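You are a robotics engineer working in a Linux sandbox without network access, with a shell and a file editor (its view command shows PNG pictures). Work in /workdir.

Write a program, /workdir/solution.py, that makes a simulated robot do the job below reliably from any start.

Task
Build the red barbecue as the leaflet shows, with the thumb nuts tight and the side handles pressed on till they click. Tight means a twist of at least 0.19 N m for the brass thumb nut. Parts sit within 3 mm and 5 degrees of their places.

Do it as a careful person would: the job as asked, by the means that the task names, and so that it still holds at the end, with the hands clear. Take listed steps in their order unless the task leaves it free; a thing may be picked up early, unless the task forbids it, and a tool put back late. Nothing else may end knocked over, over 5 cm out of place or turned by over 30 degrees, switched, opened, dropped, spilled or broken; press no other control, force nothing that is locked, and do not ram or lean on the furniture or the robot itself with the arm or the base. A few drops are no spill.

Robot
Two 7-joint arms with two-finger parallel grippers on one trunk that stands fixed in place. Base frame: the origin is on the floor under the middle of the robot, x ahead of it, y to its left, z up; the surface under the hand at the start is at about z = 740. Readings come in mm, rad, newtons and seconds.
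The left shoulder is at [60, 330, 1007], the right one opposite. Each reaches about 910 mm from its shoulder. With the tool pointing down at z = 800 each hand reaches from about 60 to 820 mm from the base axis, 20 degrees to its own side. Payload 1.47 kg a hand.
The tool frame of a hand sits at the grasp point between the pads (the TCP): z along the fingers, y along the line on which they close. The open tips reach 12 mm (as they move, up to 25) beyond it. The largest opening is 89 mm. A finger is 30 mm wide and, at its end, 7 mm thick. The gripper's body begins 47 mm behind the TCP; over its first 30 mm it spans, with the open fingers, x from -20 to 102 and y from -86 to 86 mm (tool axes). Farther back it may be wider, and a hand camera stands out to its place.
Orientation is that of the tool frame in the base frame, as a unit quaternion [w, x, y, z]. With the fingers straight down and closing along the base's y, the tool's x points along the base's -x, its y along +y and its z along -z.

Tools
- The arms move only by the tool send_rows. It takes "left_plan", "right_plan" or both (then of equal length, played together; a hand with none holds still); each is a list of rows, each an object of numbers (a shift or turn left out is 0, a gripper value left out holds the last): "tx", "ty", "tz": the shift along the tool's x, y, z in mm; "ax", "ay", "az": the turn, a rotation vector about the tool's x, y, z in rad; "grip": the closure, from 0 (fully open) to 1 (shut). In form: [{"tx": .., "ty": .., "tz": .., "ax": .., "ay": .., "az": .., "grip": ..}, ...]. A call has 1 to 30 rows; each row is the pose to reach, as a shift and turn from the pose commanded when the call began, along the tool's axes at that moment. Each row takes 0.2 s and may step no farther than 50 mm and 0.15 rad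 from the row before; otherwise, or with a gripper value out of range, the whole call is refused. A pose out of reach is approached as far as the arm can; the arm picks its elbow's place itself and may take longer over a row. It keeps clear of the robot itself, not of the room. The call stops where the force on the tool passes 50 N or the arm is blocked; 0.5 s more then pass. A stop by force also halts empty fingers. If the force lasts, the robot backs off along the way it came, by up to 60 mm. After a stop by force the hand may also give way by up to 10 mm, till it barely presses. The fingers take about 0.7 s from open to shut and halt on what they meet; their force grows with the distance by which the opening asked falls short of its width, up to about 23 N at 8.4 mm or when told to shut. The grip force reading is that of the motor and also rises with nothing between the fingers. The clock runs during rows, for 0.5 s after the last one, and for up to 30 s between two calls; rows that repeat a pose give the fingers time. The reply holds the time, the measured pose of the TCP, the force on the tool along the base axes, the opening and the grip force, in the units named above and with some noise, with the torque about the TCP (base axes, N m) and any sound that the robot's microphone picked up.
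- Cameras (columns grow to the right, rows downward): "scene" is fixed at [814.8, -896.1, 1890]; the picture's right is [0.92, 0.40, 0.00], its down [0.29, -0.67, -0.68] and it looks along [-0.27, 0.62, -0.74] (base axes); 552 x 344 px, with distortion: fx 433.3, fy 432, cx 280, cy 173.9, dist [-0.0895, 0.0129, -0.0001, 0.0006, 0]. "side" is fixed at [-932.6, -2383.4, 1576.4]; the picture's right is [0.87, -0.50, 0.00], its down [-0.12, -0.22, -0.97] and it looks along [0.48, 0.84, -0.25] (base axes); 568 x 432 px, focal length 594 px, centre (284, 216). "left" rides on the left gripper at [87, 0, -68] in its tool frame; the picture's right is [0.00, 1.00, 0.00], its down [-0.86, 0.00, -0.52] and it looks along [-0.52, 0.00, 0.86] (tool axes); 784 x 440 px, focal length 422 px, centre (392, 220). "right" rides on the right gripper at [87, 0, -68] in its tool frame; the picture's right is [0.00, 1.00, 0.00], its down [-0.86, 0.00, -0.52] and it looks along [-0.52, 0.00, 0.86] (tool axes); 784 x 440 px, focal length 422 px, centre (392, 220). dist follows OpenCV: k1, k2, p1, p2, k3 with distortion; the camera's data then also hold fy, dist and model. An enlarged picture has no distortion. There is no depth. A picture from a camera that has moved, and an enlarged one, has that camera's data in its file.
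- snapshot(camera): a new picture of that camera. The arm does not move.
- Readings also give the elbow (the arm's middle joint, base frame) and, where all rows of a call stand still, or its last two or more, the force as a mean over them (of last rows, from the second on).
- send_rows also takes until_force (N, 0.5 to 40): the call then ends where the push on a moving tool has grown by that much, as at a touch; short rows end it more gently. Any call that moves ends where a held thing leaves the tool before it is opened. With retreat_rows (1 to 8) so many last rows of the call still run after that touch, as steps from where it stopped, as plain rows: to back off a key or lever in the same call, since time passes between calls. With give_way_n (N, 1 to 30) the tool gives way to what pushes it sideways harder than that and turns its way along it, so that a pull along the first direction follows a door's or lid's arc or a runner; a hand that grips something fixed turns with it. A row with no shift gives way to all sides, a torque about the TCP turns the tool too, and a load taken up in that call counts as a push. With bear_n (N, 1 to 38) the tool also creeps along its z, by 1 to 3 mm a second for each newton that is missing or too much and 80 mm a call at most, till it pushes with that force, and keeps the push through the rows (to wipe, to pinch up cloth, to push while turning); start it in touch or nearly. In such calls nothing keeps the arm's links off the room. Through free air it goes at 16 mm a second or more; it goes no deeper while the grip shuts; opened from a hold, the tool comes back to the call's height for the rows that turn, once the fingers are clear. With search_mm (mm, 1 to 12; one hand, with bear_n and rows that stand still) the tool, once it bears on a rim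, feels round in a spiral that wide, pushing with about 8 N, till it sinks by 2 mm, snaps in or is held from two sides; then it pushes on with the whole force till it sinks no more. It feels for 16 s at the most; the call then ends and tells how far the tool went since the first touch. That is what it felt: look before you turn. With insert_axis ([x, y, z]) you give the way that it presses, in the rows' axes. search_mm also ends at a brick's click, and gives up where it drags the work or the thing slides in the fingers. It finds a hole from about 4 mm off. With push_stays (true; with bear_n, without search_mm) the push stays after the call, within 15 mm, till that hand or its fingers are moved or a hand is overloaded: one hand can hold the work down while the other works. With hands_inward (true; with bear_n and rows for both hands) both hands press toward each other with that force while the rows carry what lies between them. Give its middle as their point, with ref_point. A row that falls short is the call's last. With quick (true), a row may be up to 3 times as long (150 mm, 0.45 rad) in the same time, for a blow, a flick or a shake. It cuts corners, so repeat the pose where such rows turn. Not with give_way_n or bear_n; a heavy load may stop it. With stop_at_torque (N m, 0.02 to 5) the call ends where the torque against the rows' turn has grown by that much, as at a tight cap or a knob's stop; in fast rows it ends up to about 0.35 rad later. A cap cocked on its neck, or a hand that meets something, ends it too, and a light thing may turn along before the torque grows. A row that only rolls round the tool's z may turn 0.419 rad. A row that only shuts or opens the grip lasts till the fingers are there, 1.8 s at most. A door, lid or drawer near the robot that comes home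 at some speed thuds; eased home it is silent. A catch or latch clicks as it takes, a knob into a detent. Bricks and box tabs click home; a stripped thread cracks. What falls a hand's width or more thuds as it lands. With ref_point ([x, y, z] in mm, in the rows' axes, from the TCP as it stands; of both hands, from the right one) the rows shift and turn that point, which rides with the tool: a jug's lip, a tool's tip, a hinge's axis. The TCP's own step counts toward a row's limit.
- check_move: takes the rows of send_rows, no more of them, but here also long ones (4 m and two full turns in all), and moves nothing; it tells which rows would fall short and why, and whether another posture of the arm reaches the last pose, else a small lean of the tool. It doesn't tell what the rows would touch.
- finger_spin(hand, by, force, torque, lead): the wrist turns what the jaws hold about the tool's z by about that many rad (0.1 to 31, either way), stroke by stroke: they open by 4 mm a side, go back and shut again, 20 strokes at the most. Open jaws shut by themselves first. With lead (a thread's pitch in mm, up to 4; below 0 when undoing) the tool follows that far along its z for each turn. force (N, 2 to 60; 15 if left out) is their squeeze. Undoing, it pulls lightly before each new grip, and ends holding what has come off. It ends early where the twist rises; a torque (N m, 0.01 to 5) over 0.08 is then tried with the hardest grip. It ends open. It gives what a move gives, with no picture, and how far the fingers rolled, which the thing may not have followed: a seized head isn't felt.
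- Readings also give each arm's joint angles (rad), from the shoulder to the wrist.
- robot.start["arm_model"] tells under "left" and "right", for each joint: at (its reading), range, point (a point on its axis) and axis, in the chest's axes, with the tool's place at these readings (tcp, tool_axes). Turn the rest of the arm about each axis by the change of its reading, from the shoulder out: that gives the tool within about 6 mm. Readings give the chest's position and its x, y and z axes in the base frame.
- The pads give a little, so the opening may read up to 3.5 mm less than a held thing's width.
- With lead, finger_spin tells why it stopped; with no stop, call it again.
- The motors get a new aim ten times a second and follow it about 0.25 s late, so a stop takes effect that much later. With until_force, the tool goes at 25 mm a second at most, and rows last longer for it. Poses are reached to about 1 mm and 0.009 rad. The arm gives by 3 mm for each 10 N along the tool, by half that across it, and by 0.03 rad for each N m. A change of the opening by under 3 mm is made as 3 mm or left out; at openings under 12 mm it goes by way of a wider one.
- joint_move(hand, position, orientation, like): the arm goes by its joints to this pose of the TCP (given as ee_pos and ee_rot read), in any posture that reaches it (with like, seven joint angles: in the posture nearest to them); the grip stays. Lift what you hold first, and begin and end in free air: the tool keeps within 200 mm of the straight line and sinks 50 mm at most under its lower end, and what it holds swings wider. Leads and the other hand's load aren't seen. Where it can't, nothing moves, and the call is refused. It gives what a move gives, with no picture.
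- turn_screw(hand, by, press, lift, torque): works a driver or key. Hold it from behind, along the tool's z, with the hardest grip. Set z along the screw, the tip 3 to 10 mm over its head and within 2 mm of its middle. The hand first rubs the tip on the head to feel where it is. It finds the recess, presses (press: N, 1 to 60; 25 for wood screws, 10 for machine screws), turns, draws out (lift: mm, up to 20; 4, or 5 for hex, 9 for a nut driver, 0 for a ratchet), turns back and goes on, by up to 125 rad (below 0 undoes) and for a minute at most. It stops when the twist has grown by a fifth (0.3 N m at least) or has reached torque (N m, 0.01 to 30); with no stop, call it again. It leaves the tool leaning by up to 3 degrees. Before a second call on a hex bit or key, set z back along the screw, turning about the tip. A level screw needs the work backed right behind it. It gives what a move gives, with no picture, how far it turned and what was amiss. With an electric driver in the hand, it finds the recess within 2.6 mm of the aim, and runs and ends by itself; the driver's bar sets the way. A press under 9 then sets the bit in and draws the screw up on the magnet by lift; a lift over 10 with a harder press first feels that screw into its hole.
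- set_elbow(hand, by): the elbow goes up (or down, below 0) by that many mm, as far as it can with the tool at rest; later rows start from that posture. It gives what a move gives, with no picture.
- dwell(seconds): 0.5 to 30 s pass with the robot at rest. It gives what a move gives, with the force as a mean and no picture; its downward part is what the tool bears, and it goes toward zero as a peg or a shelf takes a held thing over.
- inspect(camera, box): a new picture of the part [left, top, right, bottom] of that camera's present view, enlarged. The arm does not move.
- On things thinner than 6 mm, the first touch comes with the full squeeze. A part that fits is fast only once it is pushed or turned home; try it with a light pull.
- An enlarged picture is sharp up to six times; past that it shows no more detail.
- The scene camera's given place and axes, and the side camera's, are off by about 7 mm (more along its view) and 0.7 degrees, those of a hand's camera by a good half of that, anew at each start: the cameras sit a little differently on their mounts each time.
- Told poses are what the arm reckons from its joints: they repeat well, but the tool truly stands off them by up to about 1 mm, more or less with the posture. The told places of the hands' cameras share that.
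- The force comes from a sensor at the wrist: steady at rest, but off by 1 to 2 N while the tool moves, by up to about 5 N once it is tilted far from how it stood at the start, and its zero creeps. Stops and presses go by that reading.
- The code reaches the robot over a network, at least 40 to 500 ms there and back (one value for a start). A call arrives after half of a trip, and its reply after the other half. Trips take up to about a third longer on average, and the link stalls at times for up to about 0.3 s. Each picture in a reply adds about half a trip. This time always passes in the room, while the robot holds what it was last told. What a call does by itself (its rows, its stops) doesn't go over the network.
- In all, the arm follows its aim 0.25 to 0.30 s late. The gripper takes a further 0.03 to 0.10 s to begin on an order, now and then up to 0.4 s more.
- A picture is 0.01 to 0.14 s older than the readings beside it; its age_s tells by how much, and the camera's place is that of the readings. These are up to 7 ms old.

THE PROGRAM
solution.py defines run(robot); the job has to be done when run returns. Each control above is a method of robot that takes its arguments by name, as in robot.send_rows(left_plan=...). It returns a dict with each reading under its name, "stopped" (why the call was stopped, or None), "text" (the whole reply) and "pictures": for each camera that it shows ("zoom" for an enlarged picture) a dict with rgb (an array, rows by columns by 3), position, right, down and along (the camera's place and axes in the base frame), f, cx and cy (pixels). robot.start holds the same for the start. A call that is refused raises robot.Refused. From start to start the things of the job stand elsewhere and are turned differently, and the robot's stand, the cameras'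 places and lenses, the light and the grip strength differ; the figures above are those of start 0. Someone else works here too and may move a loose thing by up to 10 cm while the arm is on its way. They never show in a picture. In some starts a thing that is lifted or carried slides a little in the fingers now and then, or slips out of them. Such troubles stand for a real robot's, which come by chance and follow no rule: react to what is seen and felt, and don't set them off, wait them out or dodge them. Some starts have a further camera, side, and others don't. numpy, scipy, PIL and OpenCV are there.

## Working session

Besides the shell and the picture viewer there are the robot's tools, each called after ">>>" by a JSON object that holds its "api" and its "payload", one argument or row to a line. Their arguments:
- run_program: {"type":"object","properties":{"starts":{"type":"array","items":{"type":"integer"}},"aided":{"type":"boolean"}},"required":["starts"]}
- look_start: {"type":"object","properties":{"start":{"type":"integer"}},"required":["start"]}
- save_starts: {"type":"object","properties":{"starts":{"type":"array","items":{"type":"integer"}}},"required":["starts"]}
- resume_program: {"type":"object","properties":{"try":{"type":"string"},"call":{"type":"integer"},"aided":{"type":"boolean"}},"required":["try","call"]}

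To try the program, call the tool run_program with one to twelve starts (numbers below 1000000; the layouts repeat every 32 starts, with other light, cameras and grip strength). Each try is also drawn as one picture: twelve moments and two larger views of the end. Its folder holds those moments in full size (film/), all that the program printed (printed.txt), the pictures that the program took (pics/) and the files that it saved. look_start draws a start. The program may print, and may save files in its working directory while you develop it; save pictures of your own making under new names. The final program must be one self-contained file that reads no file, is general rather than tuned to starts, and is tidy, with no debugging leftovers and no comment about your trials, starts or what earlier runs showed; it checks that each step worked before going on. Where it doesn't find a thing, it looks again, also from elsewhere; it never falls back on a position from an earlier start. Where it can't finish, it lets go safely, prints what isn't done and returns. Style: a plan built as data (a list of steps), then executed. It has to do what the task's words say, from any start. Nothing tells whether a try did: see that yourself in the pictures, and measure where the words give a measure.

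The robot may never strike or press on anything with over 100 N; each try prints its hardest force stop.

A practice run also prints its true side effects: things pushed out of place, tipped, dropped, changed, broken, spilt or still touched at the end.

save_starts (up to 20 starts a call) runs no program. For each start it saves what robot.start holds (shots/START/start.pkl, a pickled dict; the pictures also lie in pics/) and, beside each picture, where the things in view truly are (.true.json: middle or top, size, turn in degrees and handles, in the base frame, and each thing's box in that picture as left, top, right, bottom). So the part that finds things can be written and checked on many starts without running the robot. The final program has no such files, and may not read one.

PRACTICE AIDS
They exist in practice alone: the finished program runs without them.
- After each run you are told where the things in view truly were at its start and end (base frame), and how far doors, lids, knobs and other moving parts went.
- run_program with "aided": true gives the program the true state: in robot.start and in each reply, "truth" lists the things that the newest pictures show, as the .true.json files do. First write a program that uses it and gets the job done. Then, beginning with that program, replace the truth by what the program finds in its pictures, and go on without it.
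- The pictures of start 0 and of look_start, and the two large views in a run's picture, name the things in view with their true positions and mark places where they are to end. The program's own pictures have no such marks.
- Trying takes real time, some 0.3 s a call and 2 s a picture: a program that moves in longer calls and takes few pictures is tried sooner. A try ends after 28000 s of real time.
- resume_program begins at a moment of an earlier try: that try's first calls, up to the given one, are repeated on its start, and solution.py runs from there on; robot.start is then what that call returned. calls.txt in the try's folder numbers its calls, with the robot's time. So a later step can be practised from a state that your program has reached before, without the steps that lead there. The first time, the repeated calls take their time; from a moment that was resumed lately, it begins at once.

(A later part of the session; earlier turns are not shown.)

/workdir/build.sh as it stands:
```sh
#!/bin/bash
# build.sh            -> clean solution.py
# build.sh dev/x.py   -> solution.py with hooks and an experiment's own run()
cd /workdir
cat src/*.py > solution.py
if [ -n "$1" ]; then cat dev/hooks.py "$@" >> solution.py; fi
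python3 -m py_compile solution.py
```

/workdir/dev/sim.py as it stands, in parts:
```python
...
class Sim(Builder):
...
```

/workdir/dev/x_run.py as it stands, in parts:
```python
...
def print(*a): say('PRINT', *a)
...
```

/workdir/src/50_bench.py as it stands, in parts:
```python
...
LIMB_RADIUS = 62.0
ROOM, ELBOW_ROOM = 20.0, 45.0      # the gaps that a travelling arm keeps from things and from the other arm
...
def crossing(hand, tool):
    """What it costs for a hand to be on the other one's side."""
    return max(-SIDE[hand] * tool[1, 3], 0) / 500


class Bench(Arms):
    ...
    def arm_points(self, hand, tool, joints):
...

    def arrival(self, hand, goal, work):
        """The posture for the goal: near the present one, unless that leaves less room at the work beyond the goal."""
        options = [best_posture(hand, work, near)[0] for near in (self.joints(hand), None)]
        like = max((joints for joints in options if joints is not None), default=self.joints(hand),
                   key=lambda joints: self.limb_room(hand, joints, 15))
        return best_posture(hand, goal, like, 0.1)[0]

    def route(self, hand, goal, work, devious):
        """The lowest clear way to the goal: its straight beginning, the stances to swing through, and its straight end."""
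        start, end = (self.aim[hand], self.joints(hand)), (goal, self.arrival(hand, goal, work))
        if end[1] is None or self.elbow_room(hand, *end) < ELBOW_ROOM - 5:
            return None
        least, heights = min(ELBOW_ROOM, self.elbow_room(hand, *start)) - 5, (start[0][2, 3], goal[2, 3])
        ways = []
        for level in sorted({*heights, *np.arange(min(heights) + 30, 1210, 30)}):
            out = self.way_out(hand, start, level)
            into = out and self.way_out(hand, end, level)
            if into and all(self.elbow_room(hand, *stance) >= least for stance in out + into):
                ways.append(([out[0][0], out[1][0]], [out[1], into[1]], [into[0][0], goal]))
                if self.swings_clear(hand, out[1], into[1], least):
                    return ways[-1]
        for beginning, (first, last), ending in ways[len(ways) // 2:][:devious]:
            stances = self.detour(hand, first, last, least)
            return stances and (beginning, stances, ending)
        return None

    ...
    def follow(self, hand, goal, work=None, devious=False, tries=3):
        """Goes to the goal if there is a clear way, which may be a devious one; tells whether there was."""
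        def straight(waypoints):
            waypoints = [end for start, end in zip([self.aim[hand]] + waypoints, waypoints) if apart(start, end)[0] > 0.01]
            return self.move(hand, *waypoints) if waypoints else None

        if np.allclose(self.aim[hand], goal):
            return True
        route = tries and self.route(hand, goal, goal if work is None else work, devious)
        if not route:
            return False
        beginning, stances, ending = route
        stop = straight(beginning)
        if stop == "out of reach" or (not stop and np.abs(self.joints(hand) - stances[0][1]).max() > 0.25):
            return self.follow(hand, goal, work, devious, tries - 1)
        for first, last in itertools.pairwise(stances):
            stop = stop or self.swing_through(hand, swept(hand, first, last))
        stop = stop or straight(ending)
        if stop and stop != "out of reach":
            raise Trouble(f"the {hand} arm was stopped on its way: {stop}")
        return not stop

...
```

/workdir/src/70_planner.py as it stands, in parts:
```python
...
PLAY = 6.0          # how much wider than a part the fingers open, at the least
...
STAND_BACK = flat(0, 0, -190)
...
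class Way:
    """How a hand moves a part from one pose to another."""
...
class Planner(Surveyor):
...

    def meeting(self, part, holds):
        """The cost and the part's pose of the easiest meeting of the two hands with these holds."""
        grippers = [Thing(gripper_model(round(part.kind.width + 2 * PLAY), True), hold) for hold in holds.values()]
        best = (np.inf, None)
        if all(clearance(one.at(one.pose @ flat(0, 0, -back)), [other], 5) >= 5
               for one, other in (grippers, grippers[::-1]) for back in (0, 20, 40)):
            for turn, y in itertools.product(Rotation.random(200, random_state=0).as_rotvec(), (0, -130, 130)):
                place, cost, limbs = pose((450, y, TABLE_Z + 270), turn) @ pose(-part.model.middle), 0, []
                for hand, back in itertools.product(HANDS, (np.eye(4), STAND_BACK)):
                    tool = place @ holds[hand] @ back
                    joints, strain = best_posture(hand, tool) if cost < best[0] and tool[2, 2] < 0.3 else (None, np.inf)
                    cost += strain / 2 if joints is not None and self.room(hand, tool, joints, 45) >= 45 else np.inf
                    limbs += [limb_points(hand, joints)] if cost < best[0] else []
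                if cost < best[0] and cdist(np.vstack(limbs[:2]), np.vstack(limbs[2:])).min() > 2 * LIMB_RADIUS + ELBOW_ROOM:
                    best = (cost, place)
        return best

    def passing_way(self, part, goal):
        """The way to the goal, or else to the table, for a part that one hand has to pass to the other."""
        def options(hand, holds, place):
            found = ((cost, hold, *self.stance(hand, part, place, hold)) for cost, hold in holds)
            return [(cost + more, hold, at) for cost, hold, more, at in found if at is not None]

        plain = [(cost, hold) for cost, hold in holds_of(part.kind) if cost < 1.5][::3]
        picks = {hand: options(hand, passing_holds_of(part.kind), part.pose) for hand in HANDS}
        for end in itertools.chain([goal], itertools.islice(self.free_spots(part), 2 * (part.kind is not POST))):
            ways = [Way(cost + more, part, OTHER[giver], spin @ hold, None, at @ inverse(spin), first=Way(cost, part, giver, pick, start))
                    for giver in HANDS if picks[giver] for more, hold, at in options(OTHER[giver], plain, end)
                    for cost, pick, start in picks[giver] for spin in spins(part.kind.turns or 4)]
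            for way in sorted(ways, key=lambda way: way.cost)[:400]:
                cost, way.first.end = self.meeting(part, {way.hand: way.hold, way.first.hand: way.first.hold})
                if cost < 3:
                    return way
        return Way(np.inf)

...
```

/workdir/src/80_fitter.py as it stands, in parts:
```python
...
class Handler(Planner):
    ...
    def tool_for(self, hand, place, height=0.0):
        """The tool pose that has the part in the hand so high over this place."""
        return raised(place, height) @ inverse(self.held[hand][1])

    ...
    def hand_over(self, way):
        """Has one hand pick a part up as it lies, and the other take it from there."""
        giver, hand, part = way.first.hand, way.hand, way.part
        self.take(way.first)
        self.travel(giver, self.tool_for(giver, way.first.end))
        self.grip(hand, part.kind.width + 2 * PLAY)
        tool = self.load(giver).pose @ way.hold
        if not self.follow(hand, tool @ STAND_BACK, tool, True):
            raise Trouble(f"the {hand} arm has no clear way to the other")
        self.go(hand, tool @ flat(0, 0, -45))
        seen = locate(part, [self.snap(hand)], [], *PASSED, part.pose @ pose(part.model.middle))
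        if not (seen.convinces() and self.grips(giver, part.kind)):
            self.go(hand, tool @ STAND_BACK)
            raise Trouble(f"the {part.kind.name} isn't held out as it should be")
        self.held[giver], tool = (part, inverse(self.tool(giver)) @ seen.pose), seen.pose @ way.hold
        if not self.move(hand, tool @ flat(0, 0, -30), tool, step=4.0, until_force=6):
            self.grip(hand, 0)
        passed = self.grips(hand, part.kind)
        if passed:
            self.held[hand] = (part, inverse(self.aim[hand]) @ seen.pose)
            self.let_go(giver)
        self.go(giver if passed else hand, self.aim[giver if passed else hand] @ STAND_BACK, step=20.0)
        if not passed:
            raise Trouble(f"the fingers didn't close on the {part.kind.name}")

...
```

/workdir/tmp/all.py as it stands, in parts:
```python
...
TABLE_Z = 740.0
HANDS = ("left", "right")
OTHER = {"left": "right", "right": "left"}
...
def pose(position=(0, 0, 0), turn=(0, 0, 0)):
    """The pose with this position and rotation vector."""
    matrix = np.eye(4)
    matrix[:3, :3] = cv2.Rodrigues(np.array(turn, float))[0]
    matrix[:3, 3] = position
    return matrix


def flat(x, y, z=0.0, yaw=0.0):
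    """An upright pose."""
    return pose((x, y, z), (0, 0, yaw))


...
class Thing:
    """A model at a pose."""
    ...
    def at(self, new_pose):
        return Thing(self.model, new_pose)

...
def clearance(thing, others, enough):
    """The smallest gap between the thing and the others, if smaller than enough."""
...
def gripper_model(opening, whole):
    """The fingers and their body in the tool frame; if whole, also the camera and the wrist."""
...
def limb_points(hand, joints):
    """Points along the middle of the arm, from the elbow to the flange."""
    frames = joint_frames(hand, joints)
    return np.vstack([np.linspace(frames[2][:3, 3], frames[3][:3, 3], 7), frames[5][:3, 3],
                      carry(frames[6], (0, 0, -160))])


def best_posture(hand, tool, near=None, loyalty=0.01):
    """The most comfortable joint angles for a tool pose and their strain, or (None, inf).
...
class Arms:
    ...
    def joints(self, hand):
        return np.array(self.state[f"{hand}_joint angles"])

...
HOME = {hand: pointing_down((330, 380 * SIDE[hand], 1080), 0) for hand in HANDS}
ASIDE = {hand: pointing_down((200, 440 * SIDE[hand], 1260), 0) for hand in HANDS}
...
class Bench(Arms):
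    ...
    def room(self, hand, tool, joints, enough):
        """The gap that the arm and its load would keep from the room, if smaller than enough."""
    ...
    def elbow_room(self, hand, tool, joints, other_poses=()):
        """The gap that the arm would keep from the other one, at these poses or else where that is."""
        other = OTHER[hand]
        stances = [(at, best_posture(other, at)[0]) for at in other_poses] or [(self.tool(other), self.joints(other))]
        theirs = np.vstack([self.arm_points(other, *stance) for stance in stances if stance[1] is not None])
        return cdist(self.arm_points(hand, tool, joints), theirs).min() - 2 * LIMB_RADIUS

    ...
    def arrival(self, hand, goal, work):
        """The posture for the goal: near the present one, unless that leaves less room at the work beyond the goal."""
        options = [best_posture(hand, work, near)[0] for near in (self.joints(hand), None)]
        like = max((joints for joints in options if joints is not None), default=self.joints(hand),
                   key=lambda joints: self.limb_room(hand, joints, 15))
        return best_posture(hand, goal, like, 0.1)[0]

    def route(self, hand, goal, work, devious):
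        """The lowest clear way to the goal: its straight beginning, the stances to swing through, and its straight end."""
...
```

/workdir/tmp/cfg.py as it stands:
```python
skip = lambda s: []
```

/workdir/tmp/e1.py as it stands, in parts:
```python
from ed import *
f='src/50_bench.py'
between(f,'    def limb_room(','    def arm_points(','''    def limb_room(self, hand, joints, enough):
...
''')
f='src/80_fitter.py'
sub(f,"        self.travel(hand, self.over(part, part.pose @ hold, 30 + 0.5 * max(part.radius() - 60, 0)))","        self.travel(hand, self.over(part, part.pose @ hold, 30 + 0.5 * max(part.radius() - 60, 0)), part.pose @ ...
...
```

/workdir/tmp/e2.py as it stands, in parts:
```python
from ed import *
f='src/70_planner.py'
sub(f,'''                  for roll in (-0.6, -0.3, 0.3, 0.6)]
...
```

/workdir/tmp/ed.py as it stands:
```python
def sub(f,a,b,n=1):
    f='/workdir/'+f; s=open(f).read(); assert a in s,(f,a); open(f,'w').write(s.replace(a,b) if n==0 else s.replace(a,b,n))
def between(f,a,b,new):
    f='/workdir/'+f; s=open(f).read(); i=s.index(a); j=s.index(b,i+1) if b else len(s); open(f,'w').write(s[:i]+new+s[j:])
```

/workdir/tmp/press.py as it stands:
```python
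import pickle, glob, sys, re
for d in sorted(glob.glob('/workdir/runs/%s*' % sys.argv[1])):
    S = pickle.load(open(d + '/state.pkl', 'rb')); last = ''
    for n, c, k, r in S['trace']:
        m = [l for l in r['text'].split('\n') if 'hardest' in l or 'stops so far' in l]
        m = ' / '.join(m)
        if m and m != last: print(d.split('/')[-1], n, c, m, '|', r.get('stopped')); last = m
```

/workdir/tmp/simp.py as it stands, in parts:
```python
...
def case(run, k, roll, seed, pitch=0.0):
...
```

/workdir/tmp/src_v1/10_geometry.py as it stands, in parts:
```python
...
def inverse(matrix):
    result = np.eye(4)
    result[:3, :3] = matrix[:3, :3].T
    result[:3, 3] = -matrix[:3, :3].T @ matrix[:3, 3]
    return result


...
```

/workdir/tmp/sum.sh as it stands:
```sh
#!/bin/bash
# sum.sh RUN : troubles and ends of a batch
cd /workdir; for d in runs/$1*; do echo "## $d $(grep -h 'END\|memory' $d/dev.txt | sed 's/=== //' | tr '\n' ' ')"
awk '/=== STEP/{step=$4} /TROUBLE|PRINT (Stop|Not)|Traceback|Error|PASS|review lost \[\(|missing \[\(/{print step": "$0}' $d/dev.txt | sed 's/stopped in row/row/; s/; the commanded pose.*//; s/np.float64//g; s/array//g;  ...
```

```bash
cd /workdir && cat > tmp/q8.py <<'EOF'
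src = open('/workdir/tmp/simp.py').read().split('cases=')[0]
exec(src)
old = Sim.travel
def travel(b, hand, goal, work=None):
    try: return old(b, hand, goal, work)
    except Trouble:
        print()
        for h in HANDS: print(h, b.aim[h][:3,3].round(), b.aim[h][:3,2].round(2), b.joints(h).round(1), 'elbow', b.elbow_room(h, b.aim[h], b.joints(h)), 'room', b.room(h, b.aim[h], b.joints(h), 50))
        for h, g in ((hand, goal), (hand, HOME[hand]), (OTHER[hand], HOME[OTHER[hand]]), (OTHER[hand], ASIDE[OTHER[hand]])):
            j = b.arrival(h, g, g); print(h, g[:3,3].round(), j.round(1), 'elbow', b.elbow_room(h, g, j), why(b, h, g, j), [bool(b.route(h, g, g, d)) for d in (False, True)], best_posture(h, g, b.joints(h)))
        raise
Sim.travel = travel
case('035_start213', 15, np.pi/2, 4)
EOF
python3 tmp/q8.py
```

```text
side handle roll 1.5707963267948966 at [561. 433. 752.] 
left [ 383.  -66. 1001.] [0.44 0.89 0.12] [ 1.8  1.2 -1.   1.1 -0.6  2.   0.9] elbow -24.786623883843447 room 50.0
right [ 423.  142. 1020.] [ 0.5  -0.13 -0.85] [ 1.7  0.4 -0.7  1.6 -0.3  1.1  1.6] elbow -24.786623883843447 room 50.0
left [ 619.  126. 1134.] [ 2.2 -1.1 -1.4  1.5 -0.2  1.1 -1.1] elbow 45.70936428307792 ('strain 0.00', [], 'limb', [], 'off', 46) [False, False] (array([ 2.19, -1.06, -1.43,  1.55, -0.24,  1.12, -1.05]), np.float64(0.1851477653324033))
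left [ 330.  380. 1080.] [ 0.2 -0.7 -0.3  2.3 -0.2  1.5  0. ] elbow 83.86126091826847 ('strain 0.00', [], 'limb', [], 'off', 84) [False, False] (array([ 0.34, -0.75, -0.33,  2.31, -0.23,  1.56,  0.09]), np.float64(0.09853888278689547))
right [ 330. -380. 1080.] [ 0.2 -0.7 -0.3  2.3 -0.2  1.5  0. ] elbow -24.786623883843447 ('strain 0.00', [], 'limb', [], 'off', -25) [False, False] (array([ 0.34, -0.75, -0.33,  2.31, -0.23,  1.56,  0.09]), np.float64(0.07423349772923196))
right [ 200. -440. 1260.] [ 0.5 -0.9 -0.3  1.7 -0.3  2.3  0.1] elbow -24.786623883843447 ('strain 0.00', [], 'limb', [], 'off', -25) [False, False] (array([ 0.61, -0.89, -0.35,  1.7 , -0.35,  2.27,  0.15]), np.float64(0.08767420287166657))
035_start213 27s clock 131 
    15: *PASS l>r 1.7 meet [ 456.  128. 1000.] to [ 619. -136.  819.] (3s) TROUBLE the left arm has no clear way to [ 619.  126. 1134.] r1.0/0.0
```

```bash
cd /workdir/tmp && cat > e3.py <<'EOF'
from ed import *
f='src/50_bench.py'
between(f,'    def arrival(','    def route(','''    def arrival(self, hand, goal, work):
        """The posture for the goal: near the one that was planned for the work beyond it, or else near the present one."""
        planned = None if work is None else best_posture(hand, work)[0]
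        return best_posture(hand, goal, *((self.joints(hand), 0.01) if planned is None else (planned, 0.1)))[0]

''')
sub(f,"self.route(hand, goal, goal if work is None else work, devious)","self.route(hand, goal, work, devious)")
f='src/80_fitter.py'
sub(f,'''        self.travel(giver, self.tool_for(giver, way.first.end))
''','''        self.travel(giver, self.tool_for(giver, way.first.end), self.tool_for(giver, way.first.end))
''')
f='src/70_planner.py'
between(f,'    def meeting(','    def passing_way(','''    def meeting(self, part, holds):
        """The cost and the part's pose of the easiest meeting of the two hands with these holds."""
        def cost_at(place, limit):
            cost, stances = 0, {}
            for hand, back in itertools.product(HANDS, (False, True)):
                tool = place @ holds[hand] @ (STAND_BACK if back else np.eye(4))
                joints, strain = best_posture(hand, tool) if tool[2, 2] < 0.3 else (None, np.inf)
                cost, stances[hand, back] = cost + (strain + crossing(hand, tool)) / 2, (hand, tool, joints)
                if cost >= limit or self.room(hand, tool, joints, 45) < 45:
                    return np.inf
            pairs = [[limb_points(hand, stances[hand, False][2]) for hand in HANDS]]
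            pairs += [[self.arm_points(*stances[hand, hand == backed]) for hand in HANDS] for backed in HANDS]
            return cost if min(cdist(*pair).min() for pair in pairs) > 2 * LIMB_RADIUS + ELBOW_ROOM else np.inf

        grippers = [Thing(gripper_model(round(part.kind.width + 2 * PLAY), True), hold) for hold in holds.values()]
        best = (np.inf, None)
        if all(clearance(one.at(one.pose @ flat(0, 0, -back)), [other], 5) >= 5
               for one, other in (grippers, grippers[::-1]) for back in (0, 20, 40)):
            for turn, y in itertools.product(Rotation.random(200, random_state=0).as_rotvec(), (0, -130, 130)):
                place = pose((450, y, TABLE_Z + 270), turn) @ pose(-part.model.middle)
                best = min(best, (cost_at(place, best[0]), place), key=lambda option: option[0])
        return best

''')
sub(f,'''            ways = [Way(cost + more, part, OTHER[giver], spin @ hold, None, at @ inverse(spin), first=Way(cost, part, giver, pick, start))
''','''            ways = [Way(cost + more, part, OTHER[giver], spin @ hold, None, at @ inverse(spin),
                        first=Way(cost, part, giver, pick, start))
''')
EOF
python3 e3.py; cd ..;  (python3 tmp/simp.py 0 > tmp/p0.txt 2>&1 &); python3 tmp/simp.py 1 > tmp/p1.txt 2>&1; sleep 10; cat tmp/p0.txt tmp/p1.txt
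```

```text
burner roll 2.06 at [ 354. -193.  750.] 035_start209 4s clock 62 
    2: *PASS r>l 1.3 meet [381. -50. 996.] to [610.  38. 796.] (2s)
flame channel roll 1.5707963267948966 at [ 382. -110.  746.] 033_start170 4s clock 54 
    7: *PASS r>l 1.2 meet [ 451.   -6. 1006.] to [536. 123. 799.] (3s)
side handle roll 1.5707963267948966 at [561. 433. 752.] 035_start213 4s clock 61 
    15: *PASS l>r 1.7 meet [ 454.    1. 1000.] to [ 619. -136.  819.] (3s)
heat tent roll 2.741592653589793 at [ 262. -160.  749.] 035_start209 4s clock 66 
    10: *PASS l>r 2.5 meet [ 449.   10. 1010.] to [527.  35. 821.] (3s)
grease cup roll 1.5707963267948966 at [355. 610. 765.] 033_start170 3s clock 44 
grate roll 3.141592653589793 at [624. 378. 746.] 035_start213 5s clock 56 
    13: *PASS l>r 1.7 meet [ 454.    5. 1010.] to [619. 191. 845.] (3s)
burner roll 3.141592653589793 at [ 415. -143.  750.] 035_start213 6s clock 68 
    2: *PASS r>l 1.6 meet [ 511.  -56. 1034.] to [701. -45. 796.] (4s)
flame channel roll 3.141592653589793 at [ 246. -115.  747.] 035_start209 4s clock 55 
    7: *PASS r>l 1.3 meet [ 449. -137. 1010.] to [537.  95. 799.] (3s)
side handle roll 3.141592653589793 at [560. 448. 751.] 033_start170 4s clock 67 
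    15: *PASS l>r 2.8 meet [ 445.   10. 1011.] to [511. -25. 819.] (2s)
rack post roll 1.5707963267948966 at [596. 428. 746.] 035_start213 3s clock 47 
grease cup roll 3.141592653589793 at [579. 499. 761.] 035_start209 19s clock 83 
    16: *l3.1/-0.6 via [ 204. -148.  772.] NO LOOKOUT r2.5/-0.7
warming rack roll 3.141592653589793 at [269. 171. 748.] 033_start170 7s clock 68 
    19: *PASS r>l 1.2 meet [ 452.   -7. 1008.] to [641. 173. 923.] (3s)
```

```bash
cd /workdir && (python3 dev/sim.py 039_start268 039_start274 > tmp/p0.txt 2>&1 &); python3 dev/sim.py 039_start269 039_start275 > tmp/p1.txt 2>&1; sleep 15; cat tmp/p0.txt tmp/p1.txt; ./build.sh dev/x_run.py; cat tmp/pre.txt
```

```text
039_start268 45s clock 835 
    4: *r1.6/0.0 via [317.   0. 740.] l0.7/-0.0
039_start274 42s clock 895 
    5: *r2.0/-0.1 via [390. -72. 740.] l0.5/0.0
    10: *r0.6/0.5 drag [-60.   0.] r0.1/0.0
    14: *l3.2/0.6
    15: *l1.6/0.8 drag [-165.    0.] l1.1/0.0
039_start269 37s clock 830 
    10: *r1.8/0.5 drag [ -90. -156.] r0.2/0.0
039_start275 72s clock 904 
    3: *r2.4/-0.1 via [ 441. -200.  740.] (28s) l0.8/0.0
    10: *r1.4/0.8 drag [-135.    0.] r0.1/0.0
    15: *l1.4/0.8 drag [-130.   35.] *l2.7/0.0 via [417. 242. 740.] r1.4/0.0
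```

>>> {"api": "run_program", "payload": {
  "starts": [278,279,280,281,282,283,284,285,286,287]
}}

```text
start 278: the program ran to its end; ended at 2211 s after 852 calls; force stops 0; side effects: none; picture: runs/040_start278/film.png
truly, at the start (base frame, mm): red firebox middle [574.0, 10.0, 796.0], turned -95.0 degrees; short burner tube middle [420.0, -264.0, 749.0], turned -92.0 degrees; short heat tent middle [581.0, -385.0, 750.0], turned 5.0 degrees; narrow iron grate middle [436.0, 354.0, 746.0], turned -92.0 degrees; short burner tube middle [403.0, -324.0, 749.0], turned -95.0 degrees; short heat tent middle [684.0, -411.0, 750.0], turned -3.0 degrees; narrow iron grate middle [437.0, 527.0, 746.0], turned -86.0 degrees; short burner tube middle [420.0, -384.0, 749.0], turned -90.0 degrees; short heat tent middle [817.0, -445.0, 750.0], turned -147.0 degrees; narrow iron grate middle [658.0, 411.0, 746.0], turned -10.0 degrees; flame channel middle [317.0, 262.0, 747.0], turned -7.0 degrees; rack post middle [490.0, -464.0, 806.0], turned -95.0 degrees; flame channel middle [301.0, -218.0, 747.0], turned 8.0 degrees; rack post middle [486.0, -513.0, 806.0], turned -95.0 degrees; warming rack middle [349.0, 20.0, 748.0], turned -95.0 degrees; grease cup middle [837.0, -214.0, 761.0], turned 119.0 degrees
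truly, at the end (base frame, mm): red firebox middle [575.0, 10.0, 796.0], turned -95.0 degrees; short burner tube middle [597.0, 136.0, 804.0], turned -95.0 degrees; short heat tent middle [600.0, 135.0, 830.0], turned 85.0 degrees; narrow iron grate middle [581.0, -100.0, 851.0], turned -95.0 degrees; short burner tube middle [586.0, 18.0, 804.0], turned -95.0 degrees; short heat tent middle [590.0, 18.0, 830.0], turned 85.0 degrees; narrow iron grate middle [590.0, 17.0, 851.0], turned -95.0 degrees; short burner tube middle [577.0, -99.0, 804.0], turned -95.0 degrees; short heat tent middle [580.0, -100.0, 830.0], turned -95.0 degrees; narrow iron grate middle [600.0, 135.0, 851.0], turned -95.0 degrees; flame channel middle [607.0, 75.0, 805.0], turned -95.0 degrees; rack post middle [717.0, 200.0, 876.0], turned 100.0 degrees; flame channel middle [597.0, -41.0, 805.0], turned 85.0 degrees; rack post middle [686.0, -183.0, 876.0], turned -94.0 degrees; warming rack middle [701.0, 9.0, 931.0], turned -95.0 degrees; grease cup middle [471.0, -184.0, 807.0], turned 174.0 degrees

start 279: the program ran to its end; ended at 2017 s after 745 calls; force stops 0; side effects: none; picture: runs/040_start279/film.png
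truly, at the start (base frame, mm): red firebox middle [539.0, 43.0, 796.0], turned -89.0 degrees; short burner tube middle [316.0, -248.0, 749.0], turned -85.0 degrees; short heat tent middle [526.0, -394.0, 750.0], turned 7.0 degrees; narrow iron grate middle [349.0, 377.0, 746.0], turned -83.0 degrees; short burner tube middle [358.0, -320.0, 749.0], turned -82.0 degrees; short heat tent middle [634.0, -385.0, 750.0], turned -2.0 degrees; narrow iron grate middle [324.0, 531.0, 746.0], turned 94.0 degrees; short burner tube middle [337.0, -386.0, 749.0], turned -86.0 degrees; short heat tent middle [807.0, -459.0, 750.0], turned 40.0 degrees; narrow iron grate middle [627.0, 434.0, 746.0], turned -1.0 degrees; flame channel middle [352.0, 39.0, 747.0], turned -102.0 degrees; rack post middle [439.0, -457.0, 806.0], turned -90.0 degrees; flame channel middle [257.0, -195.0, 747.0], turned -2.0 degrees; rack post middle [439.0, -507.0, 806.0], turned -90.0 degrees; warming rack middle [246.0, 44.0, 748.0], turned -92.0 degrees; grease cup middle [767.0, -298.0, 761.0], turned -12.0 degrees
truly, at the end (base frame, mm): red firebox middle [539.0, 43.0, 796.0], turned -89.0 degrees; short burner tube middle [547.0, 171.0, 804.0], turned -88.0 degrees; short heat tent middle [554.0, 52.0, 830.0], turned 91.0 degrees; narrow iron grate middle [556.0, -66.0, 851.0], turned -89.0 degrees; short burner tube middle [550.0, 53.0, 804.0], turned -89.0 degrees; short heat tent middle [551.0, 171.0, 830.0], turned -89.0 degrees; narrow iron grate middle [550.0, 170.0, 851.0], turned 91.0 degrees; short burner tube middle [553.0, -65.0, 804.0], turned -89.0 degrees; short heat tent middle [557.0, -66.0, 830.0], turned 91.0 degrees; narrow iron grate middle [553.0, 52.0, 851.0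], turned -89.0 degrees; flame channel middle [567.0, -7.0, 805.0], turned -89.0 degrees; rack post middle [661.0, 247.0, 876.0], turned 106.0 degrees; flame channel middle [565.0, 112.0, 805.0], turned -89.0 degrees; rack post middle [670.0, -137.0, 876.0], turned -29.0 degrees; warming rack middle [665.0, 55.0, 931.0], turned 91.0 degrees; grease cup middle [456.0, -162.0, 807.0], turned -161.0 degrees

start 280: the program ran to its end; ended at 1903 s after 740 calls; force stops 0; side effects: none; picture: runs/040_start280/film.png
truly, at the start (base frame, mm): red firebox middle [524.0, 29.0, 796.0], turned -87.0 degrees; short burner tube middle [386.0, -264.0, 749.0], turned 93.0 degrees; short heat tent middle [540.0, -371.0, 750.0], turned 0.0 degrees; narrow iron grate middle [355.0, 362.0, 746.0], turned -95.0 degrees; short burner tube middle [303.0, -320.0, 749.0], turned -94.0 degrees; short heat tent middle [622.0, -420.0, 750.0], turned -2.0 degrees; narrow iron grate middle [350.0, 513.0, 746.0], turned -86.0 degrees; short burner tube middle [411.0, -560.0, 749.0], turned 89.0 degrees; short heat tent middle [783.0, -318.0, 750.0], turned 94.0 degrees; narrow iron grate middle [578.0, 459.0, 746.0], turned -7.0 degrees; flame channel middle [259.0, 261.0, 747.0], turned 2.0 degrees; rack post middle [442.0, -445.0, 806.0], turned -100.0 degrees; flame channel middle [276.0, -211.0, 747.0], turned -1.0 degrees; rack post middle [434.0, -494.0, 806.0], turned -100.0 degrees; warming rack middle [316.0, 24.0, 748.0], turned -89.0 degrees; grease cup middle [735.0, -228.0, 761.0], turned -93.0 degrees
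truly, at the end (base frame, mm): red firebox middle [524.0, 29.0, 796.0], turned -87.0 degrees; short burner tube middle [528.0, 156.0, 804.0], turned -87.0 degrees; short heat tent middle [539.0, 39.0, 830.0], turned 93.0 degrees; narrow iron grate middle [545.0, -79.0, 851.0], turned -86.0 degrees; short burner tube middle [535.0, 40.0, 804.0], turned -87.0 degrees; short heat tent middle [546.0, -78.0, 830.0], turned 93.0 degrees; narrow iron grate middle [539.0, 39.0, 851.0], turned 93.0 degrees; short burner tube middle [542.0, -79.0, 804.0], turned -87.0 degrees; short heat tent middle [532.0, 157.0, 830.0], turned 93.0 degrees; narrow iron grate middle [532.0, 157.0, 851.0], turned -87.0 degrees; flame channel middle [547.0, 98.0, 805.0], turned 93.0 degrees; rack post middle [640.0, 237.0, 876.0], turned 35.0 degrees; flame channel middle [554.0, -18.0, 805.0], turned 93.0 degrees; rack post middle [661.0, -146.0, 876.0], turned -57.0 degrees; warming rack middle [651.0, 46.0, 932.0], turned -87.0 degrees; grease cup middle [449.0, -178.0, 807.0], turned -90.0 degrees

start 281: the program ran to its end; ended at 1829 s after 734 calls; force stops 0; side effects: none; picture: runs/040_start281/film.png
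truly, at the start (base frame, mm): red firebox middle [531.0, 103.0, 796.0], turned -88.0 degrees; short burner tube middle [349.0, -177.0, 749.0], turned -90.0 degrees; short heat tent middle [529.0, -297.0, 750.0], turned 0.0 degrees; narrow iron grate middle [365.0, 447.0, 746.0], turned -89.0 degrees; short burner tube middle [340.0, -226.0, 749.0], turned -90.0 degrees; short heat tent middle [626.0, -312.0, 750.0], turned -178.0 degrees; narrow iron grate middle [361.0, 627.0, 746.0], turned -84.0 degrees; short burner tube middle [310.0, -289.0, 749.0], turned -91.0 degrees; short heat tent middle [785.0, -390.0, 750.0], turned -178.0 degrees; narrow iron grate middle [588.0, 482.0, 746.0], turned -4.0 degrees; flame channel middle [300.0, 358.0, 747.0], turned -6.0 degrees; rack post middle [439.0, -372.0, 806.0], turned -90.0 degrees; flame channel middle [279.0, -127.0, 747.0], turned -8.0 degrees; rack post middle [439.0, -422.0, 806.0], turned -90.0 degrees; warming rack middle [272.0, 127.0, 748.0], turned -93.0 degrees; grease cup middle [799.0, -191.0, 761.0], turned -38.0 degrees
truly, at the end (base frame, mm): red firebox middle [531.0, 103.0, 796.0], turned -88.0 degrees; short burner tube middle [539.0, 230.0, 804.0], turned -88.0 degrees; short heat tent middle [543.0, 231.0, 830.0], turned 92.0 degrees; narrow iron grate middle [549.0, -6.0, 851.0], turned -88.0 degrees; short burner tube middle [543.0, 113.0, 804.0], turned -88.0 degrees; short heat tent middle [546.0, 112.0, 830.0], turned 92.0 degrees; narrow iron grate middle [542.0, 230.0, 851.0], turned -88.0 degrees; short burner tube middle [546.0, -6.0, 804.0], turned -88.0 degrees; short heat tent middle [549.0, -6.0, 830.0], turned -88.0 degrees; narrow iron grate middle [545.0, 112.0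, 851.0], turned -88.0 degrees; flame channel middle [556.0, 172.0, 805.0], turned 92.0 degrees; rack post middle [651.0, 308.0, 876.0], turned -43.0 degrees; flame channel middle [560.0, 53.0, 805.0], turned -88.0 degrees; rack post middle [664.0, -76.0, 876.0], turned -43.0 degrees; warming rack middle [658.0, 116.0, 932.0], turned -88.0 degrees; grease cup middle [450.0, -103.0, 807.0], turned 24.0 degrees

start 282: the program ran to its end; ended at 2028 s after 775 calls; force stops 0; side effects: none; picture: runs/040_start282/film.png
truly, at the start (base frame, mm): red firebox middle [584.0, -11.0, 796.0], turned -91.0 degrees; short burner tube middle [482.0, -323.0, 749.0], turned -94.0 degrees; short heat tent middle [590.0, -475.0, 750.0], turned 6.0 degrees; narrow iron grate middle [390.0, 315.0, 746.0], turned -93.0 degrees; short burner tube middle [432.0, -386.0, 749.0], turned -89.0 degrees; short heat tent middle [678.0, -457.0, 750.0], turned 180.0 degrees; narrow iron grate middle [392.0, 470.0, 746.0], turned -93.0 degrees; short burner tube middle [397.0, -438.0, 749.0], turned -90.0 degrees; short heat tent middle [753.0, -445.0, 750.0], turned 0.0 degrees; narrow iron grate middle [616.0, 393.0, 746.0], turned -3.0 degrees; flame channel middle [372.0, 216.0, 747.0], turned -5.0 degrees; rack post middle [489.0, -507.0, 806.0], turned -90.0 degrees; flame channel middle [307.0, -258.0, 747.0], turned -15.0 degrees; rack post middle [489.0, -557.0, 806.0], turned -90.0 degrees; warming rack middle [338.0, -19.0, 748.0], turned -76.0 degrees; grease cup middle [907.0, -375.0, 761.0], turned -55.0 degrees
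truly, at the end (base frame, mm): red firebox middle [585.0, -11.0, 796.0], turned -91.0 degrees; short burner tube middle [597.0, 115.0, 804.0], turned -91.0 degrees; short heat tent middle [599.0, -3.0, 830.0], turned 89.0 degrees; narrow iron grate middle [597.0, -122.0, 851.0], turned 89.0 degrees; short burner tube middle [594.0, -120.0, 804.0], turned -91.0 degrees; short heat tent middle [598.0, -121.0, 830.0], turned -91.0 degrees; narrow iron grate middle [599.0, -3.0, 851.0], turned -91.0 degrees; short burner tube middle [596.0, -2.0, 804.0], turned -91.0 degrees; short heat tent middle [602.0, 115.0, 830.0], turned 89.0 degrees; narrow iron grate middle [602.0, 115.0, 851.0], turned -91.0 degrees; flame channel middle [613.0, 56.0, 805.0], turned 89.0 degrees; rack post middle [715.0, 187.0, 876.0], turned 102.0 degrees; flame channel middle [611.0, -62.0, 805.0], turned 89.0 degrees; rack post middle [708.0, -197.0, 876.0], turned -61.0 degrees; warming rack middle [711.0, -5.0, 931.0], turned 89.0 degrees; grease cup middle [494.0, -213.0, 807.0], turned 19.0 degrees

start 283: the program ran to its end; ended at 1938 s after 719 calls; force stops 0; side effects: none; picture: runs/040_start283/film.png
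truly, at the start (base frame, mm): red firebox middle [509.0, 18.0, 796.0], turned -87.0 degrees; short burner tube middle [373.0, -256.0, 749.0], turned 89.0 degrees; short heat tent middle [537.0, -421.0, 750.0], turned 2.0 degrees; narrow iron grate middle [341.0, 362.0, 746.0], turned -94.0 degrees; short burner tube middle [348.0, -327.0, 749.0], turned -83.0 degrees; short heat tent middle [615.0, -411.0, 750.0], turned 0.0 degrees; narrow iron grate middle [367.0, 513.0, 746.0], turned -89.0 degrees; short burner tube middle [340.0, -386.0, 749.0], turned -89.0 degrees; short heat tent middle [760.0, -456.0, 750.0], turned -139.0 degrees; narrow iron grate middle [590.0, 412.0, 746.0], turned 2.0 degrees; flame channel middle [281.0, 240.0, 747.0], turned 162.0 degrees; rack post middle [439.0, -464.0, 806.0], turned -94.0 degrees; flame channel middle [321.0, -140.0, 747.0], turned -84.0 degrees; rack post middle [436.0, -514.0, 806.0], turned -94.0 degrees; warming rack middle [262.0, -17.0, 748.0], turned -89.0 degrees; grease cup middle [753.0, -299.0, 761.0], turned -116.0 degrees
truly, at the end (base frame, mm): red firebox middle [510.0, 18.0, 796.0], turned -87.0 degrees; short burner tube middle [514.0, 146.0, 804.0], turned -87.0 degrees; short heat tent middle [525.0, 28.0, 830.0], turned 93.0 degrees; narrow iron grate middle [532.0, -90.0, 851.0], turned -87.0 degrees; short burner tube middle [519.0, 29.0, 804.0], turned -87.0 degrees; short heat tent middle [517.0, 147.0, 830.0], turned 93.0 degrees; narrow iron grate middle [518.0, 146.0, 851.0], turned -87.0 degrees; short burner tube middle [526.0, -90.0, 804.0], turned -87.0 degrees; short heat tent middle [531.0, -90.0, 830.0], turned -87.0 degrees; narrow iron grate middle [525.0, 27.0,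 851.0], turned -87.0 degrees; flame channel middle [533.0, 87.0, 805.0], turned -87.0 degrees; rack post middle [624.0, 226.0, 876.0], turned 33.0 degrees; flame channel middle [540.0, -29.0, 805.0], turned -87.0 degrees; rack post middle [647.0, -157.0, 876.0], turned -71.0 degrees; warming rack middle [636.0, 35.0, 931.0], turned 93.0 degrees; grease cup middle [435.0, -189.0, 807.0], turned -100.0 degrees

start 284: the program ran to its end; ended at 450 s after 188 calls; force stops 0; side effects: tg burner0 is still touched; picture: runs/040_start284/film.png
truly, at the start (base frame, mm): red firebox middle [494.0, 161.0, 796.0], turned -92.0 degrees; short burner tube middle [336.0, -120.0, 749.0], turned -84.0 degrees; short heat tent middle [544.0, -250.0, 750.0], turned 1.0 degrees; narrow iron grate middle [344.0, 546.0, 746.0], turned -90.0 degrees; short burner tube middle [348.0, -184.0, 749.0], turned -88.0 degrees; short heat tent middle [625.0, -215.0, 750.0], turned 2.0 degrees; narrow iron grate middle [361.0, 694.0, 746.0], turned 94.0 degrees; short burner tube middle [388.0, -241.0, 749.0], turned -88.0 degrees; short heat tent middle [771.0, -308.0, 750.0], turned 27.0 degrees; narrow iron grate middle [587.0, 572.0, 746.0], turned 3.0 degrees; flame channel middle [251.0, 431.0, 747.0], turned 27.0 degrees; rack post middle [439.0, -307.0, 806.0], turned -90.0 degrees; flame channel middle [266.0, -55.0, 747.0], turned 7.0 degrees; rack post middle [439.0, -357.0, 806.0], turned -90.0 degrees; warming rack middle [263.0, 181.0, 748.0], turned -95.0 degrees; grease cup middle [753.0, -143.0, 761.0], turned -61.0 degrees
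truly, at the end (base frame, mm): red firebox middle [494.0, 161.0, 796.0], turned -92.0 degrees; short burner tube middle [198.0, -19.0, 749.0], turned 73.0 degrees; short heat tent middle [544.0, -250.0, 750.0], turned 1.0 degrees; narrow iron grate middle [344.0, 546.0, 746.0], turned -90.0 degrees; short burner tube middle [511.0, 288.0, 805.0], turned -92.0 degrees; short heat tent middle [625.0, -215.0, 750.0], turned 2.0 degrees; narrow iron grate middle [361.0, 694.0, 746.0], turned 94.0 degrees; short burner tube middle [506.0, 170.0, 805.0], turned -92.0 degrees; short heat tent middle [771.0, -308.0, 750.0], turned 27.0 degrees; narrow iron grate middle [587.0, 572.0, 746.0], turned 3.0 degrees; flame channel middle [251.0, 431.0, 747.0], turned 27.0 degrees; rack post middle [439.0, -307.0, 806.0], turned -90.0 degrees; flame channel middle [267.0, -61.0, 747.0], turned 11.0 degrees; rack post middle [439.0, -357.0, 806.0], turned -90.0 degrees; warming rack middle [264.0, 180.0, 748.0], turned -95.0 degrees; grease cup middle [753.0, -143.0, 761.0], turned -61.0 degrees

start 285: the program ran to its end; ended at 2195 s after 763 calls; force stops 0; side effects: none; picture: runs/040_start285/film.png
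truly, at the start (base frame, mm): red firebox middle [556.0, 83.0, 796.0], turned -89.0 degrees; short burner tube middle [390.0, -200.0, 749.0], turned -82.0 degrees; short heat tent middle [587.0, -388.0, 750.0], turned 2.0 degrees; narrow iron grate middle [405.0, 402.0, 746.0], turned -93.0 degrees; short burner tube middle [390.0, -276.0, 749.0], turned -90.0 degrees; short heat tent middle [676.0, -326.0, 750.0], turned -2.0 degrees; narrow iron grate middle [391.0, 560.0, 746.0], turned -90.0 degrees; short burner tube middle [378.0, -338.0, 749.0], turned -90.0 degrees; short heat tent middle [751.0, -361.0, 750.0], turned -1.0 degrees; narrow iron grate middle [639.0, 480.0, 746.0], turned -167.0 degrees; flame channel middle [304.0, 307.0, 747.0], turned -6.0 degrees; rack post middle [503.0, -404.0, 806.0], turned -89.0 degrees; flame channel middle [248.0, -178.0, 747.0], turned 94.0 degrees; rack post middle [504.0, -454.0, 806.0], turned -89.0 degrees; warming rack middle [335.0, 75.0, 748.0], turned -87.0 degrees; grease cup middle [926.0, -200.0, 761.0], turned -71.0 degrees
truly, at the end (base frame, mm): red firebox middle [556.0, 83.0, 796.0], turned -89.0 degrees; short burner tube middle [566.0, 210.0, 804.0], turned -90.0 degrees; short heat tent middle [572.0, -26.0, 830.0], turned 91.0 degrees; narrow iron grate middle [571.0, -27.0, 851.0], turned -89.0 degrees; short burner tube middle [568.0, -25.0, 804.0], turned -89.0 degrees; short heat tent middle [570.0, 210.0, 830.0], turned -90.0 degrees; narrow iron grate middle [570.0, 92.0, 851.0], turned -90.0 degrees; short burner tube middle [567.0, 92.0, 804.0], turned -90.0 degrees; short heat tent middle [571.0, 92.0, 830.0], turned 90.0 degrees; narrow iron grate middle [569.0, 210.0, 851.0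], turned 90.0 degrees; flame channel middle [582.0, 151.0, 805.0], turned 90.0 degrees; rack post middle [680.0, 285.0, 876.0], turned -29.0 degrees; flame channel middle [584.0, 33.0, 805.0], turned -89.0 degrees; rack post middle [684.0, -98.0, 876.0], turned -15.0 degrees; warming rack middle [682.0, 93.0, 932.0], turned -89.0 degrees; grease cup middle [470.0, -121.0, 807.0], turned 21.0 degrees

start 286: the program ran to its end; ended at 2250 s after 935 calls; force stops 0; side effects: none; picture: runs/040_start286/film.png
truly, at the start (base frame, mm): red firebox middle [559.0, 92.0, 796.0], turned -92.0 degrees; short burner tube middle [366.0, -222.0, 749.0], turned -96.0 degrees; short heat tent middle [568.0, -304.0, 750.0], turned -3.0 degrees; narrow iron grate middle [400.0, 414.0, 746.0], turned -90.0 degrees; short burner tube middle [390.0, -276.0, 749.0], turned -90.0 degrees; short heat tent middle [669.0, -295.0, 750.0], turned -177.0 degrees; narrow iron grate middle [423.0, 552.0, 746.0], turned -86.0 degrees; short burner tube middle [357.0, -329.0, 749.0], turned -94.0 degrees; short heat tent middle [847.0, -380.0, 750.0], turned 115.0 degrees; narrow iron grate middle [629.0, 469.0, 746.0], turned 0.0 degrees; flame channel middle [334.0, 309.0, 747.0], turned -14.0 degrees; rack post middle [481.0, -414.0, 806.0], turned -92.0 degrees; flame channel middle [329.0, -164.0, 747.0], turned 0.0 degrees; rack post middle [480.0, -464.0, 806.0], turned -92.0 degrees; warming rack middle [336.0, 67.0, 748.0], turned -89.0 degrees; grease cup middle [885.0, -192.0, 761.0], turned 140.0 degrees
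truly, at the end (base frame, mm): red firebox middle [559.0, 92.0, 796.0], turned -92.0 degrees; short burner tube middle [575.0, 219.0, 804.0], turned -92.0 degrees; short heat tent middle [574.0, 101.0, 830.0], turned -92.0 degrees; narrow iron grate middle [570.0, -17.0, 851.0], turned -92.0 degrees; short burner tube middle [567.0, -17.0, 804.0], turned -92.0 degrees; short heat tent middle [578.0, 219.0, 830.0], turned 88.0 degrees; narrow iron grate middle [575.0, 101.0, 851.0], turned -92.0 degrees; short burner tube middle [569.0, 101.0, 804.0], turned -92.0 degrees; short heat tent middle [570.0, -16.0, 830.0], turned 88.0 degrees; narrow iron grate middle [579.0, 219.0, 851.0], turned -92.0 degrees; flame channel middle [589.0, 159.0, 805.0], turned 88.0 degrees; rack post middle [680.0, -94.0, 876.0], turned 24.0 degrees; flame channel middle [585.0, 42.0, 805.0], turned -92.0 degrees; rack post middle [693.0, 290.0, 876.0], turned -166.0 degrees; warming rack middle [686.0, 97.0, 932.0], turned -92.0 degrees; grease cup middle [466.0, -108.0, 807.0], turned -128.0 degrees

start 287: the program ran to its end; ended at 1800 s after 712 calls; force stops 0; side effects: none; picture: runs/040_start287/film.png
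truly, at the start (base frame, mm): red firebox middle [523.0, 81.0, 796.0], turned -83.0 degrees; short burner tube middle [305.0, -210.0, 749.0], turned -94.0 degrees; short heat tent middle [527.0, -333.0, 750.0], turned -2.0 degrees; narrow iron grate middle [380.0, 402.0, 746.0], turned -90.0 degrees; short burner tube middle [361.0, -288.0, 749.0], turned -92.0 degrees; short heat tent middle [609.0, -456.0, 750.0], turned 179.0 degrees; narrow iron grate middle [329.0, 570.0, 746.0], turned -95.0 degrees; short burner tube middle [351.0, -337.0, 749.0], turned -90.0 degrees; short heat tent middle [692.0, -333.0, 750.0], turned -4.0 degrees; narrow iron grate middle [598.0, 476.0, 746.0], turned 5.0 degrees; flame channel middle [316.0, 111.0, 747.0], turned -90.0 degrees; rack post middle [422.0, -402.0, 806.0], turned -90.0 degrees; flame channel middle [272.0, -161.0, 747.0], turned -2.0 degrees; rack post middle [423.0, -452.0, 806.0], turned -90.0 degrees; warming rack middle [238.0, 86.0, 748.0], turned -91.0 degrees; grease cup middle [777.0, -402.0, 761.0], turned -4.0 degrees
truly, at the end (base frame, mm): red firebox middle [523.0, 81.0, 796.0], turned -83.0 degrees; short burner tube middle [519.0, 208.0, 804.0], turned -84.0 degrees; short heat tent middle [524.0, 209.0, 830.0], turned 97.0 degrees; narrow iron grate middle [551.0, -25.0, 851.0], turned -83.0 degrees; short burner tube middle [547.0, -26.0, 804.0], turned -83.0 degrees; short heat tent middle [551.0, -26.0, 830.0], turned -84.0 degrees; narrow iron grate middle [537.0, 91.0, 851.0], turned -83.0 degrees; short burner tube middle [533.0, 92.0, 804.0], turned -84.0 degrees; short heat tent middle [538.0, 92.0, 830.0], turned -83.0 degrees; narrow iron grate middle [523.0, 209.0, 851.0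], turned -84.0 degrees; flame channel middle [556.0, 34.0, 805.0], turned -84.0 degrees; rack post middle [626.0, 295.0, 876.0], turned -24.0 degrees; flame channel middle [542.0, 152.0, 805.0], turned -83.0 degrees; rack post middle [670.0, -86.0, 876.0], turned -83.0 degrees; warming rack middle [648.0, 104.0, 931.0], turned -83.0 degrees; grease cup middle [460.0, -130.0, 807.0], turned 91.0 degrees
```

```bash
cd /workdir && tmp/sum.sh 040 170 14; python3 tmp/press.py 040
```

```text
## runs/040_start278 [850] END t 2202 cpu 186 real 2543 [852] memory 291 
13: [523] T the left : row 4 (left hand): the held thing left the tool
13: [555] T the left : row 4 (left hand): the held thing left the tool
14: [611] T the side handle doesn't come up
14: [664] T the side handle doesn't sit in its seat
## runs/040_start279 [743] END t 2006 cpu 189 real 2376 [745] memory 282 
8: [425] T the fingers met something on their way round the heat tent
## runs/040_start280 [735] END t 1895 cpu 163 real 2226 [737] memory 285 
12: [509] T the left : row 5 (left hand): the held thing left the tool
## runs/040_start281 [732] END t 1822 cpu 135 real 2151 [734] memory 316 
8: [403] T the right hand was stopped: row 2 (right hand): the held thing left the tool
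## runs/040_start282 [755] END t 2020 cpu 173 real 2463 [757] memory 282 
## runs/040_start283 [717] END t 1929 cpu 145 real 2316 [719] memory 280 
## runs/040_start284 [174] END t 422 cpu 75 real 596 [185] memory 288 
0: [61] T the left : row 5 (left hand): the held thing left the tool
2: [135] WAY PASS right->left cost 1.53 from [ 415. -106. 755.] meet [ 531. 8. 1039.] to [588. 48. 796.]
2: [159] T the burner doesn't go into its seat
2: [166] TROUBLE IN RECOVERY the left arm was blocked
2: [170] TROUBLE IN RECOVERY the left arm was blocked
2: [174] TROUBLE IN RECOVERY the left arm was blocked
2: [174] PRINT Stopping, because the left arm was blocked.
2: [185] PRINT Not done: right burner, left thumb nut, middle thumb nut, right thumb nut, left flame channel, right flame channel, left heat tent, middle heat tent, right
## runs/040_start285 [759] END t 2185 cpu 161 real 2461 [761] memory 287 
## runs/040_start286 [925] END t 2243 cpu 230 real 2629 [927] memory 306 
1: [82] T the fingers didn't close on the burner
7: [481] T the right : row 4 (right hand): the held thing left the tool
17: [766] T the left : stopped (left hand): the held thing left the tool
18: [820] WAY PASS right->left cost 1.34 from [ 574. -339. 746.] meet [436. -45. 969.] to [678. -95. 815.]
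19: [877] T the left : row 5 (left hand): the held thing left the tool
## runs/040_start287 [706] END t 1792 cpu 159 real 2164 [708] memory 278 
040_start284 166 send_rows stops so far: 1 | stopped in row 5 (left hand): the arm was blocked; the commanded pose is now the measured one
040_start284 170 send_rows stops so far: 2 | stopped in row 5 (left hand): the arm was blocked; the commanded pose is now the measured one
040_start284 174 send_rows stops so far: 3 | stopped in row 5 (left hand): the arm was blocked (forearm on something outside); the commanded pose is now the measured one
040_start284 178 send_rows stops so far: 4 | stopped in row 5 (left hand): the arm was blocked (forearm on something outside); the commanded pose is now the measured one
```

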